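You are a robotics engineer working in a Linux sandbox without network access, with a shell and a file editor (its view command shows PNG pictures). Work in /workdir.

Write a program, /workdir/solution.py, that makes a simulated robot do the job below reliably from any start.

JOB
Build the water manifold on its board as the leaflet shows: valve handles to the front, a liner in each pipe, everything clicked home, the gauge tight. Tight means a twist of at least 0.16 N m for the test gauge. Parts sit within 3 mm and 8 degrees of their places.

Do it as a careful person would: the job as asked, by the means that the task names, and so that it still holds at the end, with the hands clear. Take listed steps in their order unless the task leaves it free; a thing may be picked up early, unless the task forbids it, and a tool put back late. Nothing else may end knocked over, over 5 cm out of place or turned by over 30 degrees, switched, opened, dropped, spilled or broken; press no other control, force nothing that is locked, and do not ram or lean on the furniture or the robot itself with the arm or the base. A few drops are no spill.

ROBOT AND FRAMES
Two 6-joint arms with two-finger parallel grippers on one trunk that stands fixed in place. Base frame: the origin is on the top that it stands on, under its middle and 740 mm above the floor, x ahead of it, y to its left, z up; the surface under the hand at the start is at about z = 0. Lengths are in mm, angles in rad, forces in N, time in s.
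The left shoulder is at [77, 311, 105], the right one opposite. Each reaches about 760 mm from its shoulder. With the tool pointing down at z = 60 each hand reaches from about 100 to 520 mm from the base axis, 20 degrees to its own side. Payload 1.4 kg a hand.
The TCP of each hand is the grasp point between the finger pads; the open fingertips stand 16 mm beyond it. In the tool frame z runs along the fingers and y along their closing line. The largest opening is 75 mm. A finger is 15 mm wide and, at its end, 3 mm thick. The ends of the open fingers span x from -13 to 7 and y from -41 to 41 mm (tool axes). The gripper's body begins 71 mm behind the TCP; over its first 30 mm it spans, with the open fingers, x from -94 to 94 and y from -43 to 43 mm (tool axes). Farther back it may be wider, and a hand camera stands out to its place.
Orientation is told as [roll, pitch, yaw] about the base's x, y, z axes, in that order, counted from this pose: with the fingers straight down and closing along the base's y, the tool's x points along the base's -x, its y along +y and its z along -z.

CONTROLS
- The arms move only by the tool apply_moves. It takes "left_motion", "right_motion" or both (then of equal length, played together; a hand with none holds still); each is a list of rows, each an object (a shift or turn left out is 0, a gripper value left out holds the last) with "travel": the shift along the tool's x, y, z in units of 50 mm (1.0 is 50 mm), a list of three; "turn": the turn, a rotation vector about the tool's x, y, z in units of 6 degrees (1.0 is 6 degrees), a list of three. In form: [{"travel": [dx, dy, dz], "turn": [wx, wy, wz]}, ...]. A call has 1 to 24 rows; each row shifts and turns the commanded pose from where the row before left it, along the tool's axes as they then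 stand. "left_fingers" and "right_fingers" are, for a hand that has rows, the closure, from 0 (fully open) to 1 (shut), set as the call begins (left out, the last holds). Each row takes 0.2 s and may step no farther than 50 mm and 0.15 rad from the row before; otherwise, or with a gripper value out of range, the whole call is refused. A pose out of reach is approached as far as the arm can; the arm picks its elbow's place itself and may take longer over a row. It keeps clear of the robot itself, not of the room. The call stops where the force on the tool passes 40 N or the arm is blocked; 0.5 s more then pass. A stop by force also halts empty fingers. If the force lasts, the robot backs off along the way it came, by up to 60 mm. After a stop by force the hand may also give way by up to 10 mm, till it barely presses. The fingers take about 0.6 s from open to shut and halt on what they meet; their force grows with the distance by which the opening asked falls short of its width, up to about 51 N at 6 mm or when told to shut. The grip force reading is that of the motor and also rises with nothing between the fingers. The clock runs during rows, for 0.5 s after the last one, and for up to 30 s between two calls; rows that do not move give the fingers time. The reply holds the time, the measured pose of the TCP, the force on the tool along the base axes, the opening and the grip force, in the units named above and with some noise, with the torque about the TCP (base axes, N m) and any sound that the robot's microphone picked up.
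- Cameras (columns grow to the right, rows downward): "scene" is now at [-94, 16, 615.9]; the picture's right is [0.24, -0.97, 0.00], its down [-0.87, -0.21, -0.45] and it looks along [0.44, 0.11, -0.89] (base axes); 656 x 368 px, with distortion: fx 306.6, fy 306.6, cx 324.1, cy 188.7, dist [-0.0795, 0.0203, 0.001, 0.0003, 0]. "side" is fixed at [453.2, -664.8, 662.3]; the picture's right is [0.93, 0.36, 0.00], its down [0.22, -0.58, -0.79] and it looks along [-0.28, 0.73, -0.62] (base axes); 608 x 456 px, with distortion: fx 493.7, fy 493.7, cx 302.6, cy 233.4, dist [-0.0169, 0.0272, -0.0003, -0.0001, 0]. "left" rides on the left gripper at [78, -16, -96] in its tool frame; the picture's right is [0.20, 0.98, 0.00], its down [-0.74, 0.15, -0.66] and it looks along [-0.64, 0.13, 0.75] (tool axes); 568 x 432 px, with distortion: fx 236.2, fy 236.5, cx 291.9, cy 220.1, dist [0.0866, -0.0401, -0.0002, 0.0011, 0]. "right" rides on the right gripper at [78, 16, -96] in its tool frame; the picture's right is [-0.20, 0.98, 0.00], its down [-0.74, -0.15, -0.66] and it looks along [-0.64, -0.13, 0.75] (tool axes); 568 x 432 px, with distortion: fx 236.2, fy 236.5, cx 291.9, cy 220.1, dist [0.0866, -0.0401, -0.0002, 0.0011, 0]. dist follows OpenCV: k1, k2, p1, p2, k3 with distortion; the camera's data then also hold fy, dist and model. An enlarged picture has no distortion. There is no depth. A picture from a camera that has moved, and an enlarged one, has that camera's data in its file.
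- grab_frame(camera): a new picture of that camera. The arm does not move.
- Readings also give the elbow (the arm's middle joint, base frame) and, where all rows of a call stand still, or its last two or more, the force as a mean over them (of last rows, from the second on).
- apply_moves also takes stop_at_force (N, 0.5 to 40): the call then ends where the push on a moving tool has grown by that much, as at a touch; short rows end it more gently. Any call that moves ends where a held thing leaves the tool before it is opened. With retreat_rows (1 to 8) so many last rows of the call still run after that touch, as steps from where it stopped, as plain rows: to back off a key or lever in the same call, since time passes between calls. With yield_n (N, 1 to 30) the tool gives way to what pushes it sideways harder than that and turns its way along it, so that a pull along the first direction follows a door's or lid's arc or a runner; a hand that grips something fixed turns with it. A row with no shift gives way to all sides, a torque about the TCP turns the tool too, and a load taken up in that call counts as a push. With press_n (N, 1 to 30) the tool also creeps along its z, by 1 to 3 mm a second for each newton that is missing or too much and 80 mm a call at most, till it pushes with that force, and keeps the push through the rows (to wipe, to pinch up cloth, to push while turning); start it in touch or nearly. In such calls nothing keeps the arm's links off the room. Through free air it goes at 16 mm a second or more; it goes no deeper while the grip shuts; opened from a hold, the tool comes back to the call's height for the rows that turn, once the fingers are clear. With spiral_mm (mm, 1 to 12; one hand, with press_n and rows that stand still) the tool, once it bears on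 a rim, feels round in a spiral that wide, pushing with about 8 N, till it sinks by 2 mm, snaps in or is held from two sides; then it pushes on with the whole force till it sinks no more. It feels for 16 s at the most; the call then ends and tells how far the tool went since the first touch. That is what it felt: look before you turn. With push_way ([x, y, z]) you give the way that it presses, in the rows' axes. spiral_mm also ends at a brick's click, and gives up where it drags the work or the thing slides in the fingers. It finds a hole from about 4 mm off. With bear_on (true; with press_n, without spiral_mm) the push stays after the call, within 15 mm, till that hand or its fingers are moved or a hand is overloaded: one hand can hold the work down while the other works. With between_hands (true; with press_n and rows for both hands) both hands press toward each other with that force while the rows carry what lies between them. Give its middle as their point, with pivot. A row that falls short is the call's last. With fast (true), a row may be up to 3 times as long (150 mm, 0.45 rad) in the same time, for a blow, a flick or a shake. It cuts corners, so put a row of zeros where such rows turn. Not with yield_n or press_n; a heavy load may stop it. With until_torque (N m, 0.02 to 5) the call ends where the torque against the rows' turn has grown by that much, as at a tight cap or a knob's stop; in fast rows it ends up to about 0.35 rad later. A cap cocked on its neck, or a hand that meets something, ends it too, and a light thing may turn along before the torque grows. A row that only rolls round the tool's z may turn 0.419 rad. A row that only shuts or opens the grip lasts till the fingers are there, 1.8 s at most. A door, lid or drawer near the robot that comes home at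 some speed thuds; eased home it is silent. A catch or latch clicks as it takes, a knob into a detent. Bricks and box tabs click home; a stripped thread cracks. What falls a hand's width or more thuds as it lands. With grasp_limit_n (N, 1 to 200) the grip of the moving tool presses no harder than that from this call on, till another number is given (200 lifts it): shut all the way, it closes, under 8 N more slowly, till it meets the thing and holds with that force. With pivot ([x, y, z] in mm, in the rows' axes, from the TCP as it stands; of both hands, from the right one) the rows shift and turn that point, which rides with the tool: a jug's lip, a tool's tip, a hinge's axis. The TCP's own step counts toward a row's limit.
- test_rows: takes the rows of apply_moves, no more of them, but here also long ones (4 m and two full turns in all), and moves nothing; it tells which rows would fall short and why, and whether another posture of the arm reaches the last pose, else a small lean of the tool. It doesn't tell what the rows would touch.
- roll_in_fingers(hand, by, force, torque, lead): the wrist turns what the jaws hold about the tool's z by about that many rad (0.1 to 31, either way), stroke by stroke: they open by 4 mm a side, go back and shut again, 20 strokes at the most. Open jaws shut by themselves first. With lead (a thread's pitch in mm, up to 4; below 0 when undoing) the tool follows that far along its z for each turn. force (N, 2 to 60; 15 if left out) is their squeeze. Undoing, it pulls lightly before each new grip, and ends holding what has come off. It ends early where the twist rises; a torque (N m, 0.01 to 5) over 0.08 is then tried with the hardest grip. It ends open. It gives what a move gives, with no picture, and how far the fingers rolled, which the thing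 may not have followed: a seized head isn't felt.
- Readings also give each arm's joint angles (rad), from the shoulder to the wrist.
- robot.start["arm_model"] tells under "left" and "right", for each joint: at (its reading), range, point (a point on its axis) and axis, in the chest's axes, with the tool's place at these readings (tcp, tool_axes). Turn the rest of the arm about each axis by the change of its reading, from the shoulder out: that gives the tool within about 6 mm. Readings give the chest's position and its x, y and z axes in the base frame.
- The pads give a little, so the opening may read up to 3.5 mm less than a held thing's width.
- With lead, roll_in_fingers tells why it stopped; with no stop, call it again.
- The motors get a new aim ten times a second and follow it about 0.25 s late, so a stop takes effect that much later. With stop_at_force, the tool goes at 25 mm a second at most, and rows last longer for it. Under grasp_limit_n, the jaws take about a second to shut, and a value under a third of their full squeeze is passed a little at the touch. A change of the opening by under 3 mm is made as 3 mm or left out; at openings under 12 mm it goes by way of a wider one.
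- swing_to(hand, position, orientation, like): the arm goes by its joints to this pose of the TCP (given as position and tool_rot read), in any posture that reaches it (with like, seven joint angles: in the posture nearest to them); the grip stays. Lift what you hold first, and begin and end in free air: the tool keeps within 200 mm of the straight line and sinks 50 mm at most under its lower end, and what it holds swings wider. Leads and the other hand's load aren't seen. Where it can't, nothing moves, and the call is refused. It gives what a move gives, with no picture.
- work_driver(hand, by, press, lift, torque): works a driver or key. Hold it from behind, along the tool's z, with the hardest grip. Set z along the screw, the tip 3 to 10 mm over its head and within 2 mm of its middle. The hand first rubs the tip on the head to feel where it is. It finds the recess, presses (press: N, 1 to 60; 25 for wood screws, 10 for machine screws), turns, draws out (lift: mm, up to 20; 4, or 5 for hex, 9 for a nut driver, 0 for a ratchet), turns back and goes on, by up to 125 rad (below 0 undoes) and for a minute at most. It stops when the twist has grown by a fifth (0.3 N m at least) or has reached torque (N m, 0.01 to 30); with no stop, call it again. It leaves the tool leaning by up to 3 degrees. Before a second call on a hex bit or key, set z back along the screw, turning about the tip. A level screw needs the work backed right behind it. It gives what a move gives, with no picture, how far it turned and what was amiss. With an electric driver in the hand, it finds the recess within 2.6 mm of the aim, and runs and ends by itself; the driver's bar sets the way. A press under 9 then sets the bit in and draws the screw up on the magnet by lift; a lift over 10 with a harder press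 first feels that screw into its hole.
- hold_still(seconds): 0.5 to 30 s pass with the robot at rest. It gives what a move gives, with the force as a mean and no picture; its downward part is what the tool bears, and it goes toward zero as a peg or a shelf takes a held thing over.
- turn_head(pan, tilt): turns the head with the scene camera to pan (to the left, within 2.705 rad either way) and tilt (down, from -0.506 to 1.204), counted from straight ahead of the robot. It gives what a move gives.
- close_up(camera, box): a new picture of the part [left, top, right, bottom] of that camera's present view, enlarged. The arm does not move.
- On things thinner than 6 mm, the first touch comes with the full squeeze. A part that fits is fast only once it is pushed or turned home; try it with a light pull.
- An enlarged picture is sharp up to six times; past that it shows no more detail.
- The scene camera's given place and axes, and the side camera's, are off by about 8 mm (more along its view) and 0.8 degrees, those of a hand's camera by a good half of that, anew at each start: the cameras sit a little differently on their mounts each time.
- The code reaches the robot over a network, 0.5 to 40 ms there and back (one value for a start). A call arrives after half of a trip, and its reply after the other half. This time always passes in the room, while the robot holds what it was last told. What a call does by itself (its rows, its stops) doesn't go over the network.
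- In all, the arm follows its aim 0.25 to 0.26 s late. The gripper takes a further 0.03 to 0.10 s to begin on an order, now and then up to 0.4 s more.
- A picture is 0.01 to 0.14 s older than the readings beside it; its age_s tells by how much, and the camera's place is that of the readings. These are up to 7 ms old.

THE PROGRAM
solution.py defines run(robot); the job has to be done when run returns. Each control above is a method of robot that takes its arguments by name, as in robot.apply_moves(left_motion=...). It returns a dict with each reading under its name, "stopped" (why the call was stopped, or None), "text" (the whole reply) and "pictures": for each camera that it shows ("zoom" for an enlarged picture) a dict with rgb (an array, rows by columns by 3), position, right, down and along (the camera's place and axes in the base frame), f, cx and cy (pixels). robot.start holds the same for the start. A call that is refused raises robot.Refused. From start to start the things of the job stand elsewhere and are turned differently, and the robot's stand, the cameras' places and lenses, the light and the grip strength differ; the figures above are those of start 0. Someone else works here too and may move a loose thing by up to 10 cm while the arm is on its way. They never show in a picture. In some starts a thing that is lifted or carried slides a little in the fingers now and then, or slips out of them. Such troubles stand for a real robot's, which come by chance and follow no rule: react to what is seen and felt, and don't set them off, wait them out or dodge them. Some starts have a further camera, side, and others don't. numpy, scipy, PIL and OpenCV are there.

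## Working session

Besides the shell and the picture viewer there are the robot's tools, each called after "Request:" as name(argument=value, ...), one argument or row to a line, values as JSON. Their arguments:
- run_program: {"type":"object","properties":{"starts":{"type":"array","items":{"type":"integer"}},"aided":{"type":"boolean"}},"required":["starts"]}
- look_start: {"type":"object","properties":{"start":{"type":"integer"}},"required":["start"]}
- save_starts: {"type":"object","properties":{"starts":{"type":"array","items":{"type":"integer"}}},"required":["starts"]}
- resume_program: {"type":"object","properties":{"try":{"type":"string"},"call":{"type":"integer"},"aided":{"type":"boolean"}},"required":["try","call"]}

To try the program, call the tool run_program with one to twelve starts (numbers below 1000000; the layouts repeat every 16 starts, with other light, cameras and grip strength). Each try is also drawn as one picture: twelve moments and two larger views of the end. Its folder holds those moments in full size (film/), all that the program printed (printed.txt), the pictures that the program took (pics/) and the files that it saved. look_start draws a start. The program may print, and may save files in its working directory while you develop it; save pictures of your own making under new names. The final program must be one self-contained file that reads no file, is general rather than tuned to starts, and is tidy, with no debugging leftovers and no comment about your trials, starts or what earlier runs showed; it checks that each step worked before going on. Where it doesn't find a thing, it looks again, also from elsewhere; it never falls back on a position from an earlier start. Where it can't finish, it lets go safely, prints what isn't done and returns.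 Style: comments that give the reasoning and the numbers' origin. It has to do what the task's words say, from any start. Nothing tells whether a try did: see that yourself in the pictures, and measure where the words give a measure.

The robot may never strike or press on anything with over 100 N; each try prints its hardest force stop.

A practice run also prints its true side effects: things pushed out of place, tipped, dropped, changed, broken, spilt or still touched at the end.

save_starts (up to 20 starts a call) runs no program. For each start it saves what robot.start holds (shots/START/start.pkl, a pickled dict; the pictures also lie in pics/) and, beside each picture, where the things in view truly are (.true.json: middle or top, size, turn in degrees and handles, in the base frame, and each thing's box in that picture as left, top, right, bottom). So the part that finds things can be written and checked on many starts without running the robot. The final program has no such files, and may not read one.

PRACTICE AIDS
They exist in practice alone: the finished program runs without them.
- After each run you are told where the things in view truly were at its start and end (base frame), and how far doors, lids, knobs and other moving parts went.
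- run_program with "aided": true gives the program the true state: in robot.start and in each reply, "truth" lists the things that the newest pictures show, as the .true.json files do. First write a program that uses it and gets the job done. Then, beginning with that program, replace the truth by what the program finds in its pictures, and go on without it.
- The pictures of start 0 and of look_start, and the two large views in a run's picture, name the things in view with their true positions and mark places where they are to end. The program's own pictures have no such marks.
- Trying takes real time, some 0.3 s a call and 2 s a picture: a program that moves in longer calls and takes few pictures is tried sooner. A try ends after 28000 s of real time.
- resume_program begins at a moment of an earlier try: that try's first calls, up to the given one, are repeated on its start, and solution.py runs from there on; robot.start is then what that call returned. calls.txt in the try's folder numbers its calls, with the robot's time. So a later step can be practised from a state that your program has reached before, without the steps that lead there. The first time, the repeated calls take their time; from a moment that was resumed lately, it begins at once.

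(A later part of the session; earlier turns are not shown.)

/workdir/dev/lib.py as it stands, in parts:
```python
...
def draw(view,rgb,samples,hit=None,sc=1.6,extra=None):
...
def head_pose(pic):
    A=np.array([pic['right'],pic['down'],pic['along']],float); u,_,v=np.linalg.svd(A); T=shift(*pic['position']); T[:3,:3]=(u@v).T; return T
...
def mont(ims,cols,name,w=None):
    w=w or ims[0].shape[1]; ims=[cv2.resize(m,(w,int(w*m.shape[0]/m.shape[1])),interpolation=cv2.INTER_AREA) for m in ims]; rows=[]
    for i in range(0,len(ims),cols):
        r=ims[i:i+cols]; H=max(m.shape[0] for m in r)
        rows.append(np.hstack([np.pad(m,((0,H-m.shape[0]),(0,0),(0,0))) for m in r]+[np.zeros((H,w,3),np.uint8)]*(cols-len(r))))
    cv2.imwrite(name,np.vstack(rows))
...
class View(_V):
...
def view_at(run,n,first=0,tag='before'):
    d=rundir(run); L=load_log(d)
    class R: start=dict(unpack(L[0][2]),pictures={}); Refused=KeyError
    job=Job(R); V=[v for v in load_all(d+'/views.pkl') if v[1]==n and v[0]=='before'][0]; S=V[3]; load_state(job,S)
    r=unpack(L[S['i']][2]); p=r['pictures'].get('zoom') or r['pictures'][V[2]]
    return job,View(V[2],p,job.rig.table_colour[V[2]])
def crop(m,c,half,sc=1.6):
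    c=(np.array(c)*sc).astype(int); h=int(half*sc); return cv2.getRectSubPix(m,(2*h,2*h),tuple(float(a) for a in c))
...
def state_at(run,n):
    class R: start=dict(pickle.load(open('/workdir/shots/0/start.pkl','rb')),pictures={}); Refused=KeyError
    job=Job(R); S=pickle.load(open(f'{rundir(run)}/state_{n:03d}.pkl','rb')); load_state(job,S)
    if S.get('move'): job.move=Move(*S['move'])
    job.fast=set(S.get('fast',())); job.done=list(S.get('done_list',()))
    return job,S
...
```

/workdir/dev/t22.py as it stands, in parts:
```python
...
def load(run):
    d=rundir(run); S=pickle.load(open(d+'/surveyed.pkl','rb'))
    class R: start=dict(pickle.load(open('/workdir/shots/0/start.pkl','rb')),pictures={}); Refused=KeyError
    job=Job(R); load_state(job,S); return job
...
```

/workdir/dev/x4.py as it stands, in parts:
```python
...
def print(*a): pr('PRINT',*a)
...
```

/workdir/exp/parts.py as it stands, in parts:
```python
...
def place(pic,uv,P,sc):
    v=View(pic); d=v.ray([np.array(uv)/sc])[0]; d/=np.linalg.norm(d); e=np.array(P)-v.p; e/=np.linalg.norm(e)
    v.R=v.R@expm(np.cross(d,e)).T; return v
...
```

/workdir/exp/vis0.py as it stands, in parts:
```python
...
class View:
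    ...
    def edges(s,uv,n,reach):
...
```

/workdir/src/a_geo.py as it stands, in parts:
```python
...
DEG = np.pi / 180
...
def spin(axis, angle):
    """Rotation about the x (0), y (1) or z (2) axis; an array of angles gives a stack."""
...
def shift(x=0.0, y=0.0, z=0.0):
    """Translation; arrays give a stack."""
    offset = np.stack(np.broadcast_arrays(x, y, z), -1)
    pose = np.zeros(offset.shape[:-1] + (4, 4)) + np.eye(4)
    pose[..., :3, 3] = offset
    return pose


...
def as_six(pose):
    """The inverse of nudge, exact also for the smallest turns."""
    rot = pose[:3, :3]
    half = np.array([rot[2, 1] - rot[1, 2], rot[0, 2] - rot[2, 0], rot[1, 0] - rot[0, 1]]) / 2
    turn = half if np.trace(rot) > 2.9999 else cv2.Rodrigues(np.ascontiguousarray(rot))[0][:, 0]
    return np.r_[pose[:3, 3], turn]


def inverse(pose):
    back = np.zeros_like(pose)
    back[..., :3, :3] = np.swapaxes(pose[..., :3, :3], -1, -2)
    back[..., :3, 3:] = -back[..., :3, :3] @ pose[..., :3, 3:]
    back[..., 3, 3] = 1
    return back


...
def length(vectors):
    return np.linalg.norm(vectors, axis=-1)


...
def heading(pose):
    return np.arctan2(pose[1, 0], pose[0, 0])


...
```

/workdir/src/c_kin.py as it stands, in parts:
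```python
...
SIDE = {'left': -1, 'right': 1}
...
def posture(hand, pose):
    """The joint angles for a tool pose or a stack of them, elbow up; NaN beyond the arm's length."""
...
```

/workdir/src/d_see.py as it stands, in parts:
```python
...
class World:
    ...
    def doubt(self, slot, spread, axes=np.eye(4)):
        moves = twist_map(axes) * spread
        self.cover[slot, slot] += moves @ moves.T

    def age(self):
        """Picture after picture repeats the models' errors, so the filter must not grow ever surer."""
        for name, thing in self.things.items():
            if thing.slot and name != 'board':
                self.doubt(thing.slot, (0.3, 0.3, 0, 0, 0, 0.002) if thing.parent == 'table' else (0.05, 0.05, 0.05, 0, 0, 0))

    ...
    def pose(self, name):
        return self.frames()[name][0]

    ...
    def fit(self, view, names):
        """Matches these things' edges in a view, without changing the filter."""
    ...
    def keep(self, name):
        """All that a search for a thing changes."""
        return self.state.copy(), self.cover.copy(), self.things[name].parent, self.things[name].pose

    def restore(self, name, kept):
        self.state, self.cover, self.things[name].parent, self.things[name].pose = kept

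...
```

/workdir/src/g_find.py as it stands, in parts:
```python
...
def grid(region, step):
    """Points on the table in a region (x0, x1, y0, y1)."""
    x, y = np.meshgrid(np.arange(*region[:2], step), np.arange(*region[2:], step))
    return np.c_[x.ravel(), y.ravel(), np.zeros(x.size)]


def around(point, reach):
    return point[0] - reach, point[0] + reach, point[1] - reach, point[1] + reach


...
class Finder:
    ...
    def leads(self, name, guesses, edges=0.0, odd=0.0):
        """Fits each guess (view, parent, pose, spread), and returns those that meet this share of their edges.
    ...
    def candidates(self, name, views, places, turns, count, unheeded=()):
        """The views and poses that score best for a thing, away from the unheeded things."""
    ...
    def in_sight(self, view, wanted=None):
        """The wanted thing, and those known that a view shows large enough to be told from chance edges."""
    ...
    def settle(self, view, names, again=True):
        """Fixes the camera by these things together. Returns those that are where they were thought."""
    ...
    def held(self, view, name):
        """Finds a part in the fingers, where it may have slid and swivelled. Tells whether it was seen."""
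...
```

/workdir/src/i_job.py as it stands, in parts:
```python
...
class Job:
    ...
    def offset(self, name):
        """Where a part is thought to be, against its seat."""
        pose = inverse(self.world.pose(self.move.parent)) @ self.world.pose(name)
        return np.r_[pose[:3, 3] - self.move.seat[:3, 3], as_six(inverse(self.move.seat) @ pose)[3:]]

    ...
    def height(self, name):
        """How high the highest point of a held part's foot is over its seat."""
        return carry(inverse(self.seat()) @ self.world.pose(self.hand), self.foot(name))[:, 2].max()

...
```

View /workdir/tmp_a.png

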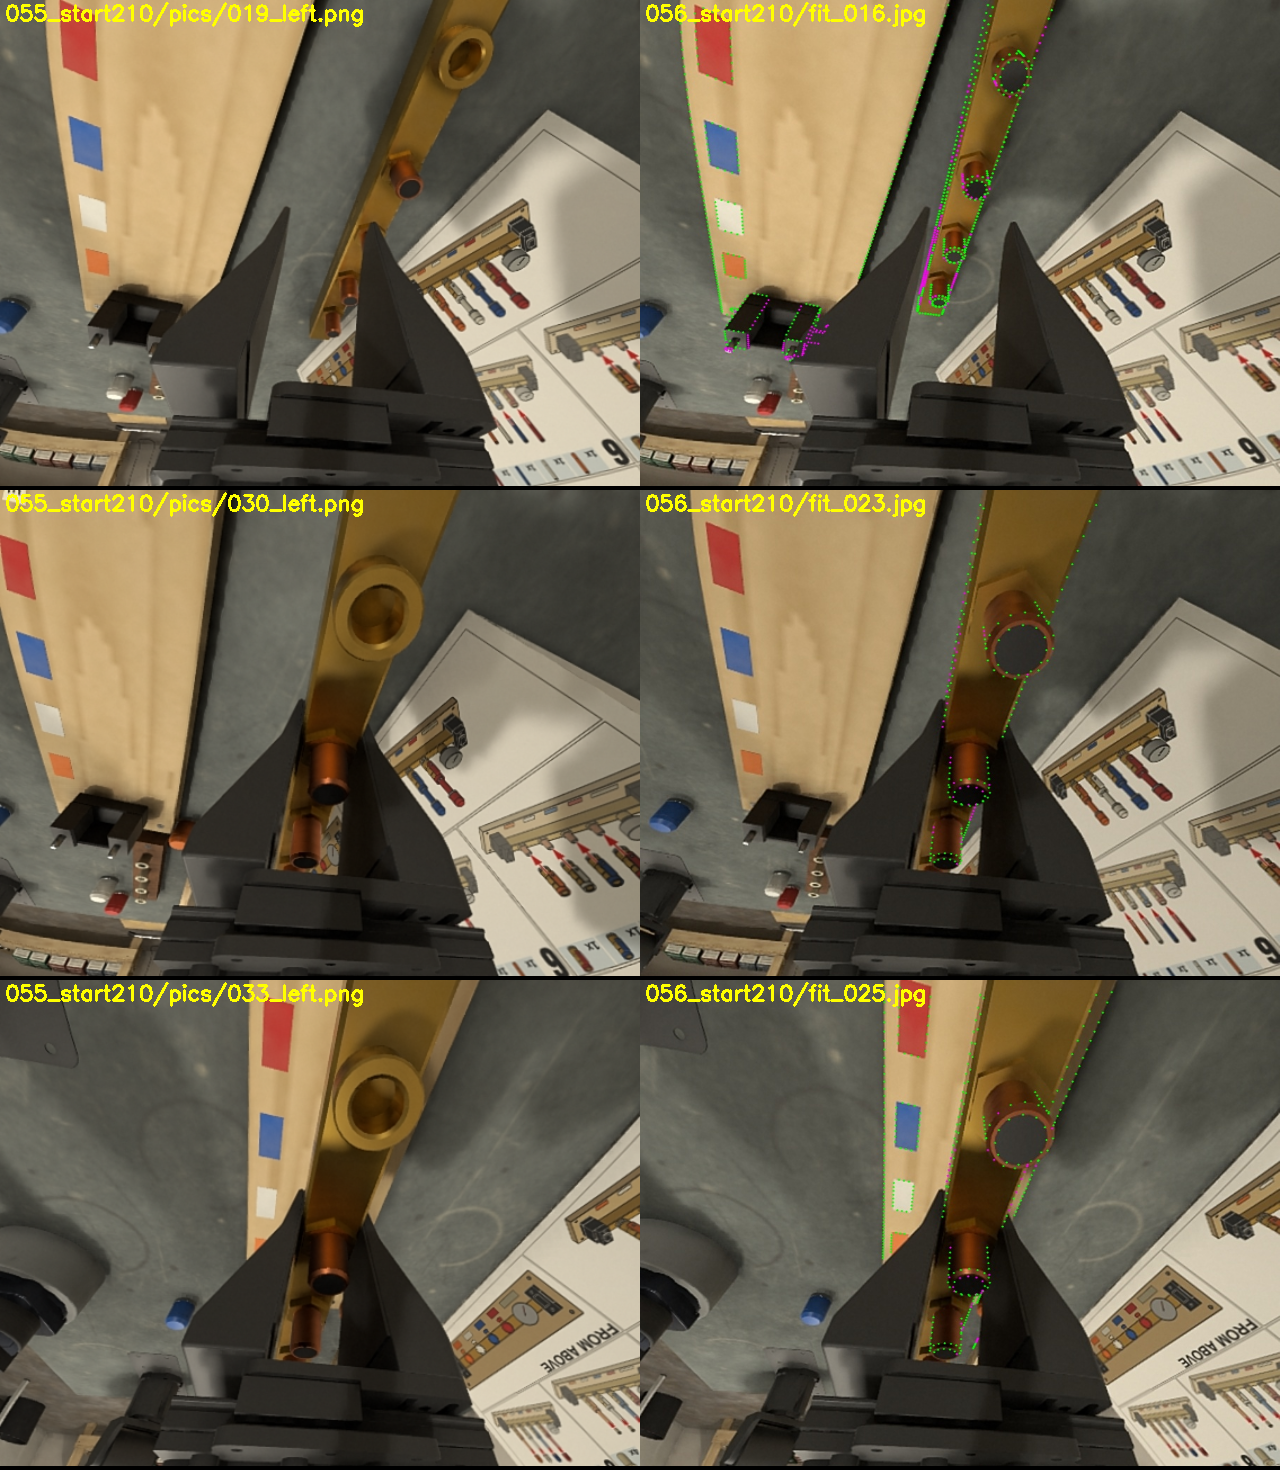

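```bash
cd /workdir && export OMP_NUM_THREADS=1 && cat > dev/t90.py <<'E'
exec(open('/workdir/dev/lib.py').read())
def load_pic(f):
    p=json.load(open(f+'.json')); p['rgb']=cv2.imread(f+'.png')[:,:,::-1].copy(); return p
for seed in range(3):
  for f in ('runs/055_start210/pics/019_left','runs/056_start210/pics/019_left'):
    job,view=view_at('056',16); w,F=job.world,job.finder; w.random=np.random.default_rng(seed)
    view=View('left',load_pic(f),job.rig.table_colour['left'])
    was=w.pose('bar'); print(f,'was',was[:3,3],heading(was)/DEG)
    w.doubt(w.things['bar'].slot,(1,1,0,0,0,0))
    print('sound',F.settle(view,F.in_sight(view,'bar')))
    kept=w.keep('bar')
    for reach in (25,130):
        w.restore('bar',kept); t=time.time()
        step,yaws=F.GRIDS['bar']; places=grid(around(was[:2,3],reach),step)
        spread=(4*step,4*step,.1,.002,.002,3*DEG)
        found=F.candidates('bar',[view],places,spin(2,np.array(yaws)*DEG),4)
        for l in F.leads('bar',[(v,'table',p,spread) for v,p in found]):
            m=l.match; print('  ',reach,'%.2f'%l.merit,l.place.round(),'%.0f'%(heading(l.pose)/DEG),'%.2f %.2f %.2f'%(m.shown['bar'],m.edges['bar'],m.colour['bar']))
        print('   t %.1f'%(time.time()-t))
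E
python3 dev/t90.py; sed -n 1,55p src/b_models.py
```

```text
runs/055_start210/pics/019_left was [354.336 250.117   0.012] 11.060294541378251
sound []
   25 1.34 [403. 277.  25.] 15 0.62 0.69 0.65
   t 0.2
   130 1.69 [414. 212.  25.] 9 0.78 0.84 0.82
   130 1.48 [413. 201.  25.] -171 0.79 0.73 0.60
   130 1.38 [432. 142.  25.] 12 0.82 0.64 0.59
   130 1.33 [406. 219.  25.] 9 0.73 0.66 0.57
   t 0.9
runs/056_start210/pics/019_left was [354.336 250.117   0.012] 11.060294541378251
sound ['board', 'bar']
   25 1.55 [355. 251.  25.] 12 0.73 0.70 0.85
   25 1.43 [356. 243.  25.] -168 0.74 0.62 0.76
   t 0.4
   130 1.47 [367. 188.  25.] -168 0.91 0.56 0.75
   130 1.53 [355. 251.  25.] 9 0.73 0.70 0.84
   130 1.37 [365. 196.  25.] 12 0.90 0.52 0.65
   t 1.0
runs/055_start210/pics/019_left was [354.336 250.117   0.012] 11.060294541378251
sound []
   t 0.3
   130 1.69 [413. 215.  25.] 9 0.78 0.84 0.82
   130 1.43 [404. 268.  25.] 9 0.61 0.76 0.65
   130 1.40 [409. 214.  25.] 9 0.75 0.68 0.63
   130 1.70 [414. 211.  25.] 9 0.78 0.84 0.82
   t 1.0
runs/056_start210/pics/019_left was [354.336 250.117   0.012] 11.060294541378251
sound ['board', 'bar']
   25 1.54 [355. 251.  25.] 12 0.73 0.69 0.84
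   t 0.2
   130 1.47 [367. 188.  25.] -168 0.91 0.56 0.75
   130 1.32 [377. 133.  25.] -171 1.00 0.46 0.57
   130 1.54 [355. 251.  25.] 12 0.73 0.70 0.84
   130 1.37 [365. 196.  25.] 9 0.90 0.52 0.65
   t 1.0
runs/055_start210/pics/019_left was [354.336 250.117   0.012] 11.060294541378251
sound ['board']
   25 1.30 [393. 260.  25.] -159 0.64 0.71 0.55
   25 1.42 [391. 267.  25.] 15 0.61 0.76 0.65
   t 0.5
   130 1.68 [403. 212.  25.] 12 0.78 0.83 0.81
   130 1.48 [404. 205.  25.] -168 0.79 0.72 0.62
   130 1.52 [416. 150.  25.] -168 0.89 0.66 0.70
   t 0.8
runs/056_start210/pics/019_left was [354.336 250.117   0.012] 11.060294541378251
sound ['board', 'bar']
   25 1.54 [355. 251.  25.] 12 0.73 0.70 0.84
   25 1.44 [356. 243.  25.] -168 0.74 0.62 0.77
   t 0.4
   130 1.32 [377. 133.  25.] -171 1.00 0.46 0.56
   130 1.47 [367. 188.  25.] -168 0.91 0.56 0.75
   130 1.37 [365. 196.  25.] 12 0.90 0.52 0.65
   t 0.9


# ---------------------------------------------------------------------------------------------
# The things of the job. Sizes were measured in enlarged pictures from several sides. A thing's
# origin lies under its middle, z up, as it stands on the table.
# ---------------------------------------------------------------------------------------------

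# Ranges of hue (degrees), saturation and brightness (the table's being 1) after white balance.
COLOURS = {
    'red': ((-14, 9), (0.4, 1.0), (0.5, 9)),
    'blue': ((200, 236), (0.3, 1.0), (0.4, 9)),
    'white': (None, (0.0, 0.2), (1.15, 9)),
    'orange': ((14, 30), (0.55, 1.0), (0.65, 9)),
    'brass': ((31, 52), (0.45, 1.0), (0.25, 3.0)),
    'copper': ((12, 29), (0.45, 1.0), (0.3, 9)),
    'wood': ((22, 60), (0.14, 0.45), (0.8, 9)),
    'brown': ((8, 28), (0.35, 0.7), (0.35, 1.5)),
    'cream': ((25, 65), (0.12, 0.45), (0.55, 9)),
    'black': (None, (0.0, 0.3), (0.0, 0.75)),
    'steel': (None, (0.0, 0.3), (0.2, 1.2)),
}
OUTLETS = ('red', 'blue', 'white', 'orange')    # from the gauge's end, as on the leaflet
STUB_Y = dict(zip(OUTLETS, (52.0, -4.0, -60.0, -116.0)))
PORT_Y, PORT_TOP, STUB_TOP = 112.0, 38.9, 51.0
PIN_X, PIN_Y, PIN_TOP = 22.0, 163.0, 67.5
BOARD_TOP, CRADLE_FLOOR, CRADLE_TOP = 18.4, 30.0, 56.0
HANDLE_X = -21.7
RACK_HOLES = (63.0, 21.0, -21.0, -63.0)
GAUGE_REST, PIPE_REST, LINER_REST = 8.0, 6.0, 8.0     # heights of their feet in holder and racks


def board_shape():
    shape = Shape(4)
    shape.block((-54.9, 54.9), (-199.9, 199.9), (0, 17), foot=False)
    shape.patch('wood', (-25, 55), (-145, 145), (BOARD_TOP, BOARD_TOP), (3, 8, 1))
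    for colour, y in STUB_Y.items():
        shape.frame((-47.4, -32.4), (y - 15, y + 15), BOARD_TOP)
        if colour != 'white':
            shape.patch(colour, (-46, -33), (y - 14, y + 14), (BOARD_TOP, BOARD_TOP), (2, 3, 1))
    shape.frame((-46.45, -31.45), (86, 138), BOARD_TOP)
    for end in (-1, 1):
        ys = sorted((150 * end, 181 * end))
        shape.box((-13.5, 13.5), ys, (BOARD_TOP, CRADLE_FLOOR))
        shape.box((-13.5, 13.5), (176 * end, 181 * end), (BOARD_TOP, 53))
        for side in (-1, 1):
            xs = sorted((13.5 * side, 29.9 * side))
            shape.block(xs, ys, (BOARD_TOP, CRADLE_TOP))
            shape.patch('black', xs, ys, (CRADLE_TOP, CRADLE_TOP), (2, 2, 1))
            shape.tube(3.01, (CRADLE_TOP, 66), at=(PIN_X * side, PIN_Y * end))
            shape.ring(2.9, 66.1, (PIN_X * side, PIN_Y * end))
            shape.ring(3.6, BOARD_TOP, (43 * side, 186 * end))
    return shape


def bar_shape():
```

```bash
cd /workdir && python3 - <<'E'
import glob,json,re
fs=sorted(glob.glob('runs/055_start210/pics/*.json'),key=lambda f:int(re.findall(r'(\d+)_\w+\.json',f)[0]))
calls=[l.split() for l in open('runs/055_start210/calls.txt')]
pc=[c for c in calls if c[3] in('grab_frame','close_up')]
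fs=fs[4:]
print(len(fs),len(pc))
for f,c in zip(fs,pc):
    if 540<float(c[1])<1080: print(c[0],c[1],f.split('/')[-1][:-5],json.load(open(f))['position'],end=' | ')
E
```

```text
272 272
495 543.7 537_left [253.6, 256.4, 171.1] | 499 547.3 542_left [253.5, 259.1, 189.6] | 511 559.0 554_left [254.0, 257.6, 172.2] | 514 565.7 557_left [119.8, 79.1, 179.2] | 529 592.5 573_scene [-89.0, 34.4, 627.0] | 530 592.6 574_zoom [-89.0, 34.4, 627.0] | 531 592.7 575_zoom [-89.0, 34.4, 627.0] | 532 592.7 576_zoom [-89.0, 34.4, 627.0] | 533 592.7 577_zoom [-89.0, 34.4, 627.0] | 534 592.8 578_zoom [-89.0, 34.4, 627.0] | 535 592.8 579_zoom [-89.0, 34.4, 627.0] | 539 609.4 583_right [119.4, -113.1, 192.9] | 540 614.8 584_zoom [119.3, -113.1, 192.8] | 542 619.9 586_right [69.3, -47.7, 194.2] | 543 622.2 587_zoom [70.2, -47.6, 194.2] | 550 630.6 595_right [71.6, -48.1, 231.7] | 552 632.6 597_right [88.9, -25.0, 198.5] | 569 668.9 615_left [144.9, 57.9, 202.0] | 577 677.8 623_left [146.9, 58.9, 202.3] | 579 680.9 625_left [250.2, 271.9, 200.4] | 581 682.4 627_left [250.3, 275.3, 175.7] | 590 690.8 636_left [251.2, 273.7, 162.0] | 598 699.4 645_left [251.8, 273.2, 207.9] | 600 703.6 647_left [174.7, 496.3, 183.7] | 607 712.4 654_left [202.4, 492.8, 208.0] | 609 714.6 656_left [192.9, 349.5, 219.5] | 612 717.0 659_left [192.8, 345.8, 198.8] | 617 721.2 664_left [191.6, 345.9, 184.7] | 629 732.6 677_left [191.2, 347.2, 209.5] | 631 735.5 679_left [310.9, 425.0, 199.2] | 638 743.2 686_left [313.5, 427.6, 197.4] | 640 748.2 688_left [180.4, 28.1, 215.9] | 644 751.2 692_left [182.0, 26.1, 196.7] | 652 757.6 700_left [183.0, 26.2, 183.5] | 664 769.1 712_left [182.3, 27.4, 206.1] | 666 775.0 715_left [454.2, 562.5, 205.0] | 673 783.2 722_left [439.0, 549.3, 214.3] | 676 790.0 725_left [184.7, 333.5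, 232.5] | 679 792.2 728_left [189.4, 335.4, 216.2] | 687 798.7 736_left [189.3, 336.0, 209.1] | 691 801.3 740_left [192.3, 334.9, 218.9] | 699 807.6 748_left [191.4, 334.8, 210.6] | 703 810.2 752_left [193.8, 333.6, 219.3] | 708 814.4 757_left [194.5, 333.3, 212.8] | 713 817.7 763_left [194.6, 332.3, 221.6] | 717 821.1 767_left [194.1, 333.0, 213.7] | 722 824.4 772_left [199.8, 332.3, 222.7] | 730 831.0 780_left [198.5, 330.9, 220.1] | 732 832.2 782_left [195.8, 331.2, 222.9] | 739 837.9 789_left [194.8, 332.0, 214.8] | 743 840.6 793_left [201.1, 330.2, 223.5] | 749 845.8 799_left [202.1, 330.2, 221.9] | 753 848.5 803_left [200.1, 330.6, 223.2] | 759 853.5 809_left [199.6, 330.9, 217.2] | 762 856.4 812_left [187.5, 330.8, 236.1] | 765 858.7 815_left [201.6, 329.9, 225.8] | 771 863.7 822_left [200.8, 330.0, 218.1] | 775 866.4 826_left [202.1, 328.9, 226.9] | 779 869.9 830_left [201.3, 329.4, 218.6] | 784 873.4 835_left [204.6, 328.5, 226.6] | 788 876.9 839_left [204.2, 328.4, 220.6] | 792 879.6 843_left [204.8, 328.3, 228.5] | 796 883.2 847_left [204.3, 328.4, 220.8] | 799 885.1 850_left [209.5, 326.3, 230.1] | 807 892.0 858_left [208.9, 326.2, 226.7] | 810 894.0 861_left [204.5, 328.0, 228.0] | 818 900.4 869_left [204.9, 327.6, 221.6] | 822 903.1 873_left [210.1, 326.1, 229.9] | 830 909.9 882_left [210.5, 325.6, 227.7] | 832 911.1 884_left [209.0, 326.0, 228.9] | 840 917.8 892_left [207.0, 326.6, 227.2] | 844 925.3 896_left [118.0, 83.0, 193.4] | 856 938.8 908_left [113.6, 91.3, 202.0] | 857 940.8 909_zoom [113.5, 91.3, 202.0] | 865 951.0 917_left [116.7, 95.5, 221.9] | 867 955.5 920_left [193.9, 258.1, 234.8] | 870 957.9 923_left [197.2, 256.0, 212.4] | 875 961.7 928_left [196.2, 256.2, 202.4] | 
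```

```bash
cd /workdir && python3 - <<'E'
import cv2, numpy as np
ims=[]
for n in ['715_left','722_left','725_left','728_left','736_left','763_left','799_left','882_left','896_left']:
    m=cv2.imread(f'runs/055_start210/pics/{n}.png'); cv2.putText(m,n,(5,20),0,.7,(0,255,255),2); ims.append(cv2.resize(m,None,fx=.85,fy=.85,interpolation=cv2.INTER_AREA))
cv2.imwrite('tmp_a.png',np.vstack([np.hstack(ims[i:i+3]) for i in (0,3,6)]))
E
grep -n "gauge" runs/056_start210/out.txt | grep -v "fit left" | cut -c1-200 | head -30; grep -n "sight\|plan" runs/056_start210/out.txt | tail -14 | cut -c1-200
```

```text
92:124  159 plan gauge left 1.04 pitch 0 bar 
94:126  165 plan gauge left 1.07 pitch 0 bar 
96:134  174 picked gauge width 48.6 hold [-0.1  0.2  1.1  0.8  1.3  0. ]
97:134  174 == checkpoint gauge picked
108:207  322 HOME gauge off [ 0.  -0.1 -0.  -0.2  1.8 -0. ] 
109:207  322 == checkpoint gauge done
68: 96  129 plan second clamp left 1.11 pitch 0 board 
74:105  142 sight off [ -1.8   2.6  40.2  -3.  -28.1   1.1] hold [-1.1  0.  -0.1  0.3 -0.1 -0.3] 
77:109  145 sight off [ 0.  -0.3 15.9  4.5 -6.  -0.6] hold [-0.9  0.  -0.2  0.2 -0.3 -0.4] 
80:113  149 sight off [0.1 0.2 3.2 0.5 1.2 2. ] hold [-0.9  0.  -0.2  0.2 -0.2 -0.5] 
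92:124  159 plan gauge left 1.04 pitch 0 bar 
94:126  165 plan gauge left 1.07 pitch 0 bar 
100:136  179 sight off [ 1.6  3.5 36.6 45.6  9.5  8.7] hold [ 0.2 -0.2  0.1  0.3  0.5 -0. ] 
103:138  180 sight off [-0.6 -0.2 13.9 11.8  8.2 -2. ] hold [ 0.2 -0.2  0.1  0.2  0.5 -0. ] 
106:142  184 sight off [-0.4 -0.1  5.9  0.9  1.8 -2. ] hold [ 0.2 -0.3  0.   0.2  0.4 -0. ] 
110:207  322 plan red valve left 0.40 pitch 5 bar 
116:209  326 plan red valve left 0.40 pitch 5 bar 
122:218  338 sight off [  5.3   0.5  47.6 -20.6 -76.7   5.8] hold [ 0.5  0.5  1.7  0.6 -0.4 -0.1] 
125:220  340 sight off [-1.1 -0.7 23.8  1.1 -8.5 -0.5] hold [ 0.7  0.6  1.8  0.6 -0.6 -0.3] 
128:228  346 sight off [ 0.9 -0.3 13.8 -1.3 -6.9 -1.6] hold [ 0.8  0.5  1.9  0.6 -0.8 -0.3] 
```

View /workdir/tmp_a.png

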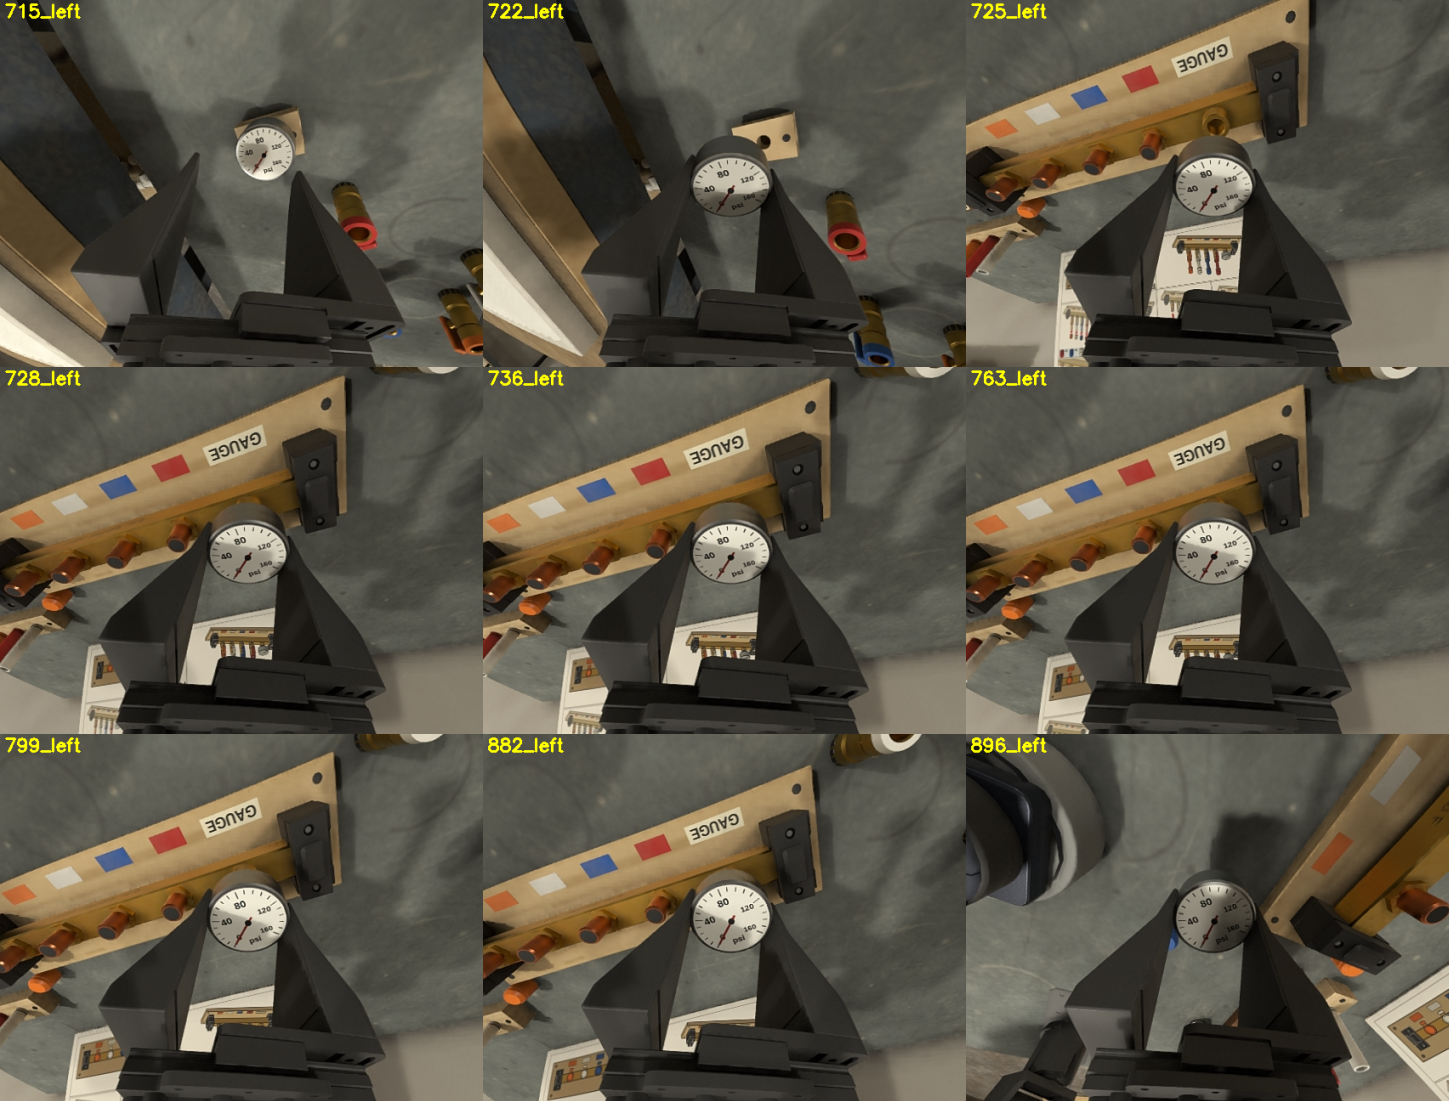

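```bash
cd /workdir && export OMP_NUM_THREADS=1 && grep -n "def gauge_shape" -A22 src/b_models.py; sed -n 1,50p src/h_plan.py; grep -n "def aim" -A28 src/h_plan.py; grep -n "def tilt_in_fingers" -A8 src/*.py; cat > dev/t91.py <<'E'
exec(open('/workdir/dev/lib.py').read())
def load_pic(f):
    p=json.load(open(f+'.json')); p['rgb']=cv2.imread(f+'.png')[:,:,::-1].copy(); return p
MOUNT=lambda side: shift(78, 16.3 * side, -96.3) @ spin(2, 0.2044 * side) @ spin(1, -0.7152) @ spin(2, np.pi / 2)
def set_q(w,hand,p):
    q=posture(hand,head_pose(p)@inverse(MOUNT(SIDE[hand]))); travel=length(q-w.q[hand]); w.q[hand]=q
    keep, drift = np.exp(-travel / 0.5), slice(w.slots[hand].stop - 6, w.slots[hand].stop)
    w.state[drift] *= keep; w.cover[drift] *= keep; w.cover[:, drift] *= keep; w.doubt(drift, w.DRIFT * np.sqrt(1 - keep ** 2))
if __name__=='__main__':
  job,S=state_at('056',134); w,F=job.world,job.finder; ims=[]
  for sign in (-1,1): w.things[f'left finger {sign}'].pose=shift(y=sign*24.3)
  for n in (722,725,728,736,740,748,752,757,763,767,772,780,782,789,793,799,803,809,812,815,822,826,830,835,839,843,847,850,858,861,869,873,882,884,892):
    p=load_pic(f'runs/055_start210/pics/{n}_left'); set_q(w,'left',p); w.age(); v=View('left',p,job.rig.table_colour['left'])
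    s=F.settle(v,F.in_sight(v)); h=F.held(v,'gauge'); m=w.fit(v,['gauge'])
    print(n,len(s),h,'%.2f'%m.edges['gauge'],'off',(job.offset('gauge')*[1,1,1,1/DEG,1/DEG,1/DEG]).round(1),'height %.1f'%job.height('gauge'),'hold',(as_six(job.move.grasp@job.held('gauge'))*[1,1,1,1/DEG,1/DEG,1/DEG]).round(1))
    if n in (722,728,736,763,799,882): ims.append(crop(draw(v,p['rgb'],m.samples,m.hit,4),(292,205),70,4))
  mont(ims,3,'tmp_a.png')
E
python3 dev/t91.py
```

```text
85:def gauge_shape():
86-    shape = Shape(2.5, True)
87-    shape.tube(6.5, (0, 11.3), 'brass')
88-    shape.tube(8.3, (11.3, 20.3), 'brass')
89-    shape.tube(21.8, (20.3, 23.3), top_radius=24.8)
90-    shape.tube(24.8, (23.3, 44))
91-    for radius, z in ((6.3, 0), (8.3, 11.3), (21.8, 20.3), (24.8, 23.3), (22.5, 45)):
92-        shape.ring(radius, z)
93-    shape.paint('brass', 3 * circle(5))
94-    shape.paint('white', np.vstack([radius * circle(10) + [0, 0, 45] for radius in (8, 15)]))
95-    return shape
96-
97-
98-def holder_shape():
99-    shape = Shape(3)
100-    shape.block((-25, 25), (-25, 25), (0, 22))
101-    return shape
102-
103-
104-def valve_shape(colour):
105-    """Its handle points along -x."""
106-    shape = Shape(1.8, True)
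107-    shape.tube(12.9, (0, 17))


# ---------------------------------------------------------------------------------------------
# Choosing the hand and the grasp
# ---------------------------------------------------------------------------------------------

SPARE = 14      # how much wider than a part the fingers go down round it
HOVER = 28      # how high over its seat's mouth a part arrives
DETOUR = 4      # the cost of setting a part down on its way

Grip = namedtuple('Grip', 'width point pad headings alike depth push tilt endwise', defaults=[(0,), 0, 0, 0, False])
# A move takes a part to a seat on its parent. Of the part's tilt in the fingers, a share is made up for.
Move = namedtuple('Move', 'cost hand grasp width parent seat share spare', defaults=[1.0, SPARE])
HEADINGS = np.arange(0, 360, 15)
PITCHES = np.arange(-35, 61, 5)
ALL_PITCHES = np.arange(-180, 180, 5)

# For each kind of part: its width in the fingers; a point of it, and the point of the pads (x, z)
# that goes there; the headings from which it can be taken; the turns that leave it looking the same;
# how deep it goes into its seat; the hardest push that it may need; and the tilt at which it still enters.
GRIPS = {
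    'bar': Grip(26, (0, -4, 15.5), (0, 3), (90, 270), (0,), CRADLE_TOP - CRADLE_FLOOR, 10, 0.01),
    'clamp': Grip(24, (0, 0, 10), (0.5, 9), (0, 180), (0, 180), PIN_TOP - CRADLE_TOP, 35, 0.02),
    'gauge': Grip(50, (0, 0, 38), (0, 0), HEADINGS, HEADINGS, 10.5, 5, 0.02),
    'valve': Grip(26, (0, 0, 55), (-1, 0), (330, 345, 0, 15, 30), (0,), 20, 35, 0.02),
    'pipe': Grip(15.6, (0, 0, 70), (-1, 0), HEADINGS, HEADINGS, 21, 35, 0.03),
    'liner': Grip(15.2, (0, 0, 18.9), (1.5, 10.5), HEADINGS, HEADINGS, 18.1, 0, 0.14),
    'cap': Grip(25, (0, 0, 19.5), (-1, 3), HEADINGS, HEADINGS, 21.3, 35, 0.03),
    'hump': Grip(0, (0, 0, 17), (1, 15), HEADINGS, (0,), 12, 35, 0),    # of a clamp, under the shut fingers
}
# Further grips, with the fingertips, for parts that have fallen over. Those that close on a part's
# two ends cannot right it, but get it out of a tight place.
RIGHTING_GRIPS = {
    'bar': [Grip(15.4, (0, STUB_Y['blue'], 43), (0, 10.5), (0, 180))],
    'clamp': [Grip(24, (0, 0, 6), (0, 10.5), (0, 180)), Grip(59.6, (0, 0, 7), (0, 10), (90, 270))],
    'gauge': [Grip(50, (0, 0, 31), (0, 8), HEADINGS), Grip(45, (0, 0, 22.5), (0, 5), (0, 180), endwise=True)],
    'valve': [Grip(26, (0, 0, 12), (0, 8), (0, 180)), Grip(26, (0, 0, 52), (0, 8), (0, 180)),
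              Grip(38, (-6, 0, 50), (0, 9), (75, 90, 105, 255, 270, 285))],
    'pipe': [Grip(15.6, (0, 0, z), (1, 10.5), HEADINGS) for z in (18, 42, 66)],
    'liner': [Grip(11.7, (0, 0, 8), (0, 10.5), HEADINGS), Grip(19.6, (0, 0, 9.8), (1, 11), (0, 180), endwise=True)],
    'cap': [Grip(25, (0, 0, 15), (0, 8), HEADINGS), Grip(29.5, (0, 0, 14.7), (0, 7), (0, 180), endwise=True)],
}


def grasps(grip, pitches=PITCHES):
    """The tool's pose in the part's frame, for each pitch and heading."""
    return (shift(*grip.point) @ spin(0, grip.endwise * np.pi / 2) @ spin(2, HEADINGS * DEG)
            @ spin(1, np.pi - pitches[:, None] * DEG) @ shift(-grip.pad[0], 0, -grip.pad[1]))


229:    def aim(self, name, move, turns):
230-        """Fits a move to the way that the part now lies in the fingers. None if the arm cannot follow it."""
231-        world, grip = self.world, GRIPS[kind_of(name)]
232-        room, tool = Room(world, move.hand, [name, *SIDE]), world.pose(move.hand)
233-        held = inverse(tool) @ world.pose(name)
234-        tilt, shares = tilt_in_fingers(held, move.grasp), np.linspace(1, 0, 5)
235-        seats = move.seat @ spin(2, np.array(turns) * DEG)
236-        holds = np.array([held @ nudge(tilt * (1 - share)) for share in shares])
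237-        tools = world.pose(move.parent) @ seats[:, None] @ inverse(holds)
238-        if move.parent == 'table':
239-            costs = self.setting_down(room, tools, move)
240-        else:
241-            costs = self.seating(room, name, tools, 0.3)
242-        left = (1 - shares) * length(tilt) / grip.tilt
243-        costs += np.where(left <= 1, 3 * left ** 2, np.inf) + 0.3 * (np.array(turns) > 0)[:, None]
244-        turn, share = np.unravel_index(costs.argmin(), costs.shape)
245-        return move._replace(seat=seats[turn], share=shares[share]) if np.isfinite(costs.min()) else None
246-
247-    def rest(self, name, move):
248-        """A move that sets the held part on the table to be taken anew: upright, or else on its side."""
249-        world, shape = self.world, self.world.things[name].shape
250-        rooms = {hand: Room(world, hand, [name, *SIDE]) for hand in SIDE}
251-        room, held = rooms[move.hand], inverse(world.pose(move.hand)) @ world.pose(name)
252-        turns = spin(2, HEADINGS * DEG) @ spin(1, np.pi - np.arange(-70, 71, 2.5)[:, None] * DEG) @ held
253-        places = [*self.resting_places(room, [move.hand]), shift(*world.middle(name)[:2])]
254-        seats = (np.array(places)[:, None, None] @ shape.grounded(turns)).reshape(-1, 4, 4)
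255-        seats = seats[room.gaps(carry(seats, shape.skin(16)) + 6 * UP).min(1) > 4]
256-        tools, tilts = seats @ inverse(held), lean(seats)
257-        costs = self.setting_down(room, tools, move, 1) + ((180 - lean(tools) / DEG) / 50) ** 2
src/h_plan.py:56:def tilt_in_fingers(held, grasp):
src/h_plan.py-57-    """The turn about a held part's foot that would bring it back to the tilt of the planned grasp."""
src/h_plan.py-58-    return as_six(inverse(held) @ inverse(grasp)) * [0, 0, 0, 1, 1, 0]
src/h_plan.py-59-
src/h_plan.py-60-
src/h_plan.py-61-class Planner:
src/h_plan.py-62-    def __init__(self, world):
src/h_plan.py-63-        self.world = world
src/h_plan.py-64-        self.failed = []    # part, hand and tool pose of the looks and grasps that came to nothing
722 2 True 0.85 off [145.4 318.1  21.3  26.4   4.1 103.5] height 23.9 hold [-1.   0.7 -0.2  1.   1.6  0. ]
725 8 True 0.79 off [  5.8  -4.3  38.    4.    2.8 -74.3] height 38.6 hold [-1.3  1.  -0.3  1.1  1.9  0. ]
728 8 True 0.86 off [  0.1  -1.8  14.5   0.4  -0.2 -75.2] height 14.5 hold [-1.2  1.  -0.2  1.1  1.9  0. ]
736 8 True 0.85 off [ -0.4  -0.5   7.7   0.8  -0.  -74.8] height 7.8 hold [-1.4  1.1 -0.1  1.4  2.4  0. ]
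740 8 True 0.86 off [  2.1  -0.6  16.8   0.6   0.1 -74.9] height 16.9 hold [-1.6  1.2 -0.1  1.5  2.6  0. ]
748 8 True 0.85 off [ -0.4  -0.6   7.8   0.7   0.  -75.1] height 7.8 hold [-1.9  1.4 -0.1  1.8  3.3  0. ]
752 8 True 0.86 off [  2.5  -1.3  15.7   1.1   0.6 -75.4] height 15.8 hold [-2.2  1.6  0.   2.2  4.   0. ]
757 8 True 0.88 off [ -0.4  -0.5   7.8   0.7  -0.  -75.2] height 7.9 hold [-2.7  1.8  0.   2.6  4.7  0. ]
763 8 True 0.87 off [  0.5  -1.   15.6   0.6   0.3 -75. ] height 15.7 hold [-2.7  1.8  0.1  2.6  4.9  0. ]
767 8 True 0.84 off [ -0.7  -0.4   8.    0.9   0.4 -75. ] height 8.1 hold [-3.   2.   0.1  2.9  5.4  0. ]
772 7 True 0.83 off [  4.   -0.   15.6   0.6   0.3 -74.9] height 15.7 hold [-3.2  2.   0.2  3.1  5.7  0. ]
780 7 True 0.82 off [  3.3   0.1  14.3   0.6   1.  -75. ] height 14.5 hold [-3.2  2.   0.2  3.1  5.8  0. ]
782 8 True 0.82 off [ -0.5   0.5  15.3  -0.1   0.4 -75. ] height 15.3 hold [-3.1  2.   0.2  3.1  5.7  0. ]
789 8 True 0.82 off [ -0.9  -0.3   8.2   1.    0.4 -75. ] height 8.3 hold [-3.4  2.2  0.3  3.3  6.2  0. ]
793 7 True 0.82 off [  3.5  -1.7  15.3   0.7   0.2 -75.1] height 15.4 hold [-3.7  2.3  0.3  3.6  6.7  0. ]
799 6 True 0.82 off [  3.8  -0.6  14.4   0.5   0.6 -75.1] height 14.5 hold [-3.7  2.3  0.3  3.6  6.7  0. ]
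803 7 True 0.80 off [  2.4  -0.3  14.8   0.5   0.4 -74.9] height 14.8 hold [-3.7  2.3  0.4  3.6  6.8  0. ]
809 6 True 0.81 off [ -0.6  -0.2   8.3   0.5   0.1 -75. ] height 8.4 hold [-4.1  2.5  0.4  3.9  7.3  0. ]
812 8 True 0.85 off [  3.2   0.4  34.9   4.7   5.5 -74.9] height 35.7 hold [-4.2  2.6  0.3  4.   7.4  0. ]
815 7 True 0.83 off [ -0.   -0.5  15.5  -0.1  -0.2 -75.1] height 15.5 hold [-4.   2.5  0.4  3.9  7.4  0. ]
822 6 True 0.82 off [ -0.6  -0.2   8.4   0.5  -0.1 -74.8] height 8.5 hold [-4.3  2.6  0.3  4.1  7.7  0. ]
826 7 True 0.83 off [  0.1  -0.2  16.   -0.1  -0.3 -74.8] height 16.0 hold [-4.2  2.6  0.4  4.1  7.6  0. ]
830 6 True 0.81 off [ -0.6  -0.1   8.5   0.6   0.3 -75.3] height 8.5 hold [-4.6  2.8  0.5  4.5  8.3  0. ]
835 7 True 0.79 off [  2.5  -1.   15.4   0.7   0.3 -74.9] height 15.4 hold [-4.7  2.8  0.6  4.7  8.7  0. ]
839 6 True 0.80 off [ -0.6  -0.2   8.7   0.4  -0.  -75.2] height 8.7 hold [-5.1  3.1  0.5  4.9  9.1  0. ]
843 6 True 0.81 off [  0.3  -0.3  16.1   0.3   0.1 -75.1] height 16.1 hold [-5.2  3.1  0.5  4.9  9.2  0. ]
847 6 True 0.78 off [ -0.6  -0.1   8.5   0.6   0.2 -75. ] height 8.5 hold [-5.5  3.3  0.5  5.1  9.7  0. ]
850 6 True 0.81 off [  3.4  -0.6  17.1   0.2   0.1 -75.1] height 17.1 hold [-5.3  3.1  0.7  5.2  9.8  0. ]
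858 6 True 0.78 off [  4.1  -1.1  14.9   0.6   0.7 -75.1] height 15.0 hold [-5.4  3.1  0.7  5.2  9.8  0. ]
861 6 True 0.81 off [ -2.1   0.5  14.4   0.   -0.  -75.1] height 14.4 hold [-5.6  3.3  0.5  5.2 10.   0. ]
869 6 True 0.77 off [ -0.7  -0.    8.5   0.6   0.2 -75. ] height 8.6 hold [-5.8  3.4  0.4  5.3 10.1  0. ]
873 6 True 0.81 off [  4.3  -1.8  16.6   0.8   0.4 -75.1] height 16.6 hold [-5.9  3.4  0.7  5.6 10.6  0. ]
882 6 True 0.77 off [  3.8  -0.9  15.1   0.4   0.5 -74.9] height 15.2 hold [-5.8  3.3  0.8  5.5 10.6  0. ]
884 6 True 0.81 off [  2.5  -0.7  15.1   0.3   0.4 -75. ] height 15.1 hold [-5.9  3.4  0.8  5.6 10.7  0. ]
892 6 True 0.81 off [  2.1  -0.5  14.8   0.9   1.1 -75.1] height 15.0 hold [-6.   3.4  0.7  5.6 10.8  0. ]
```

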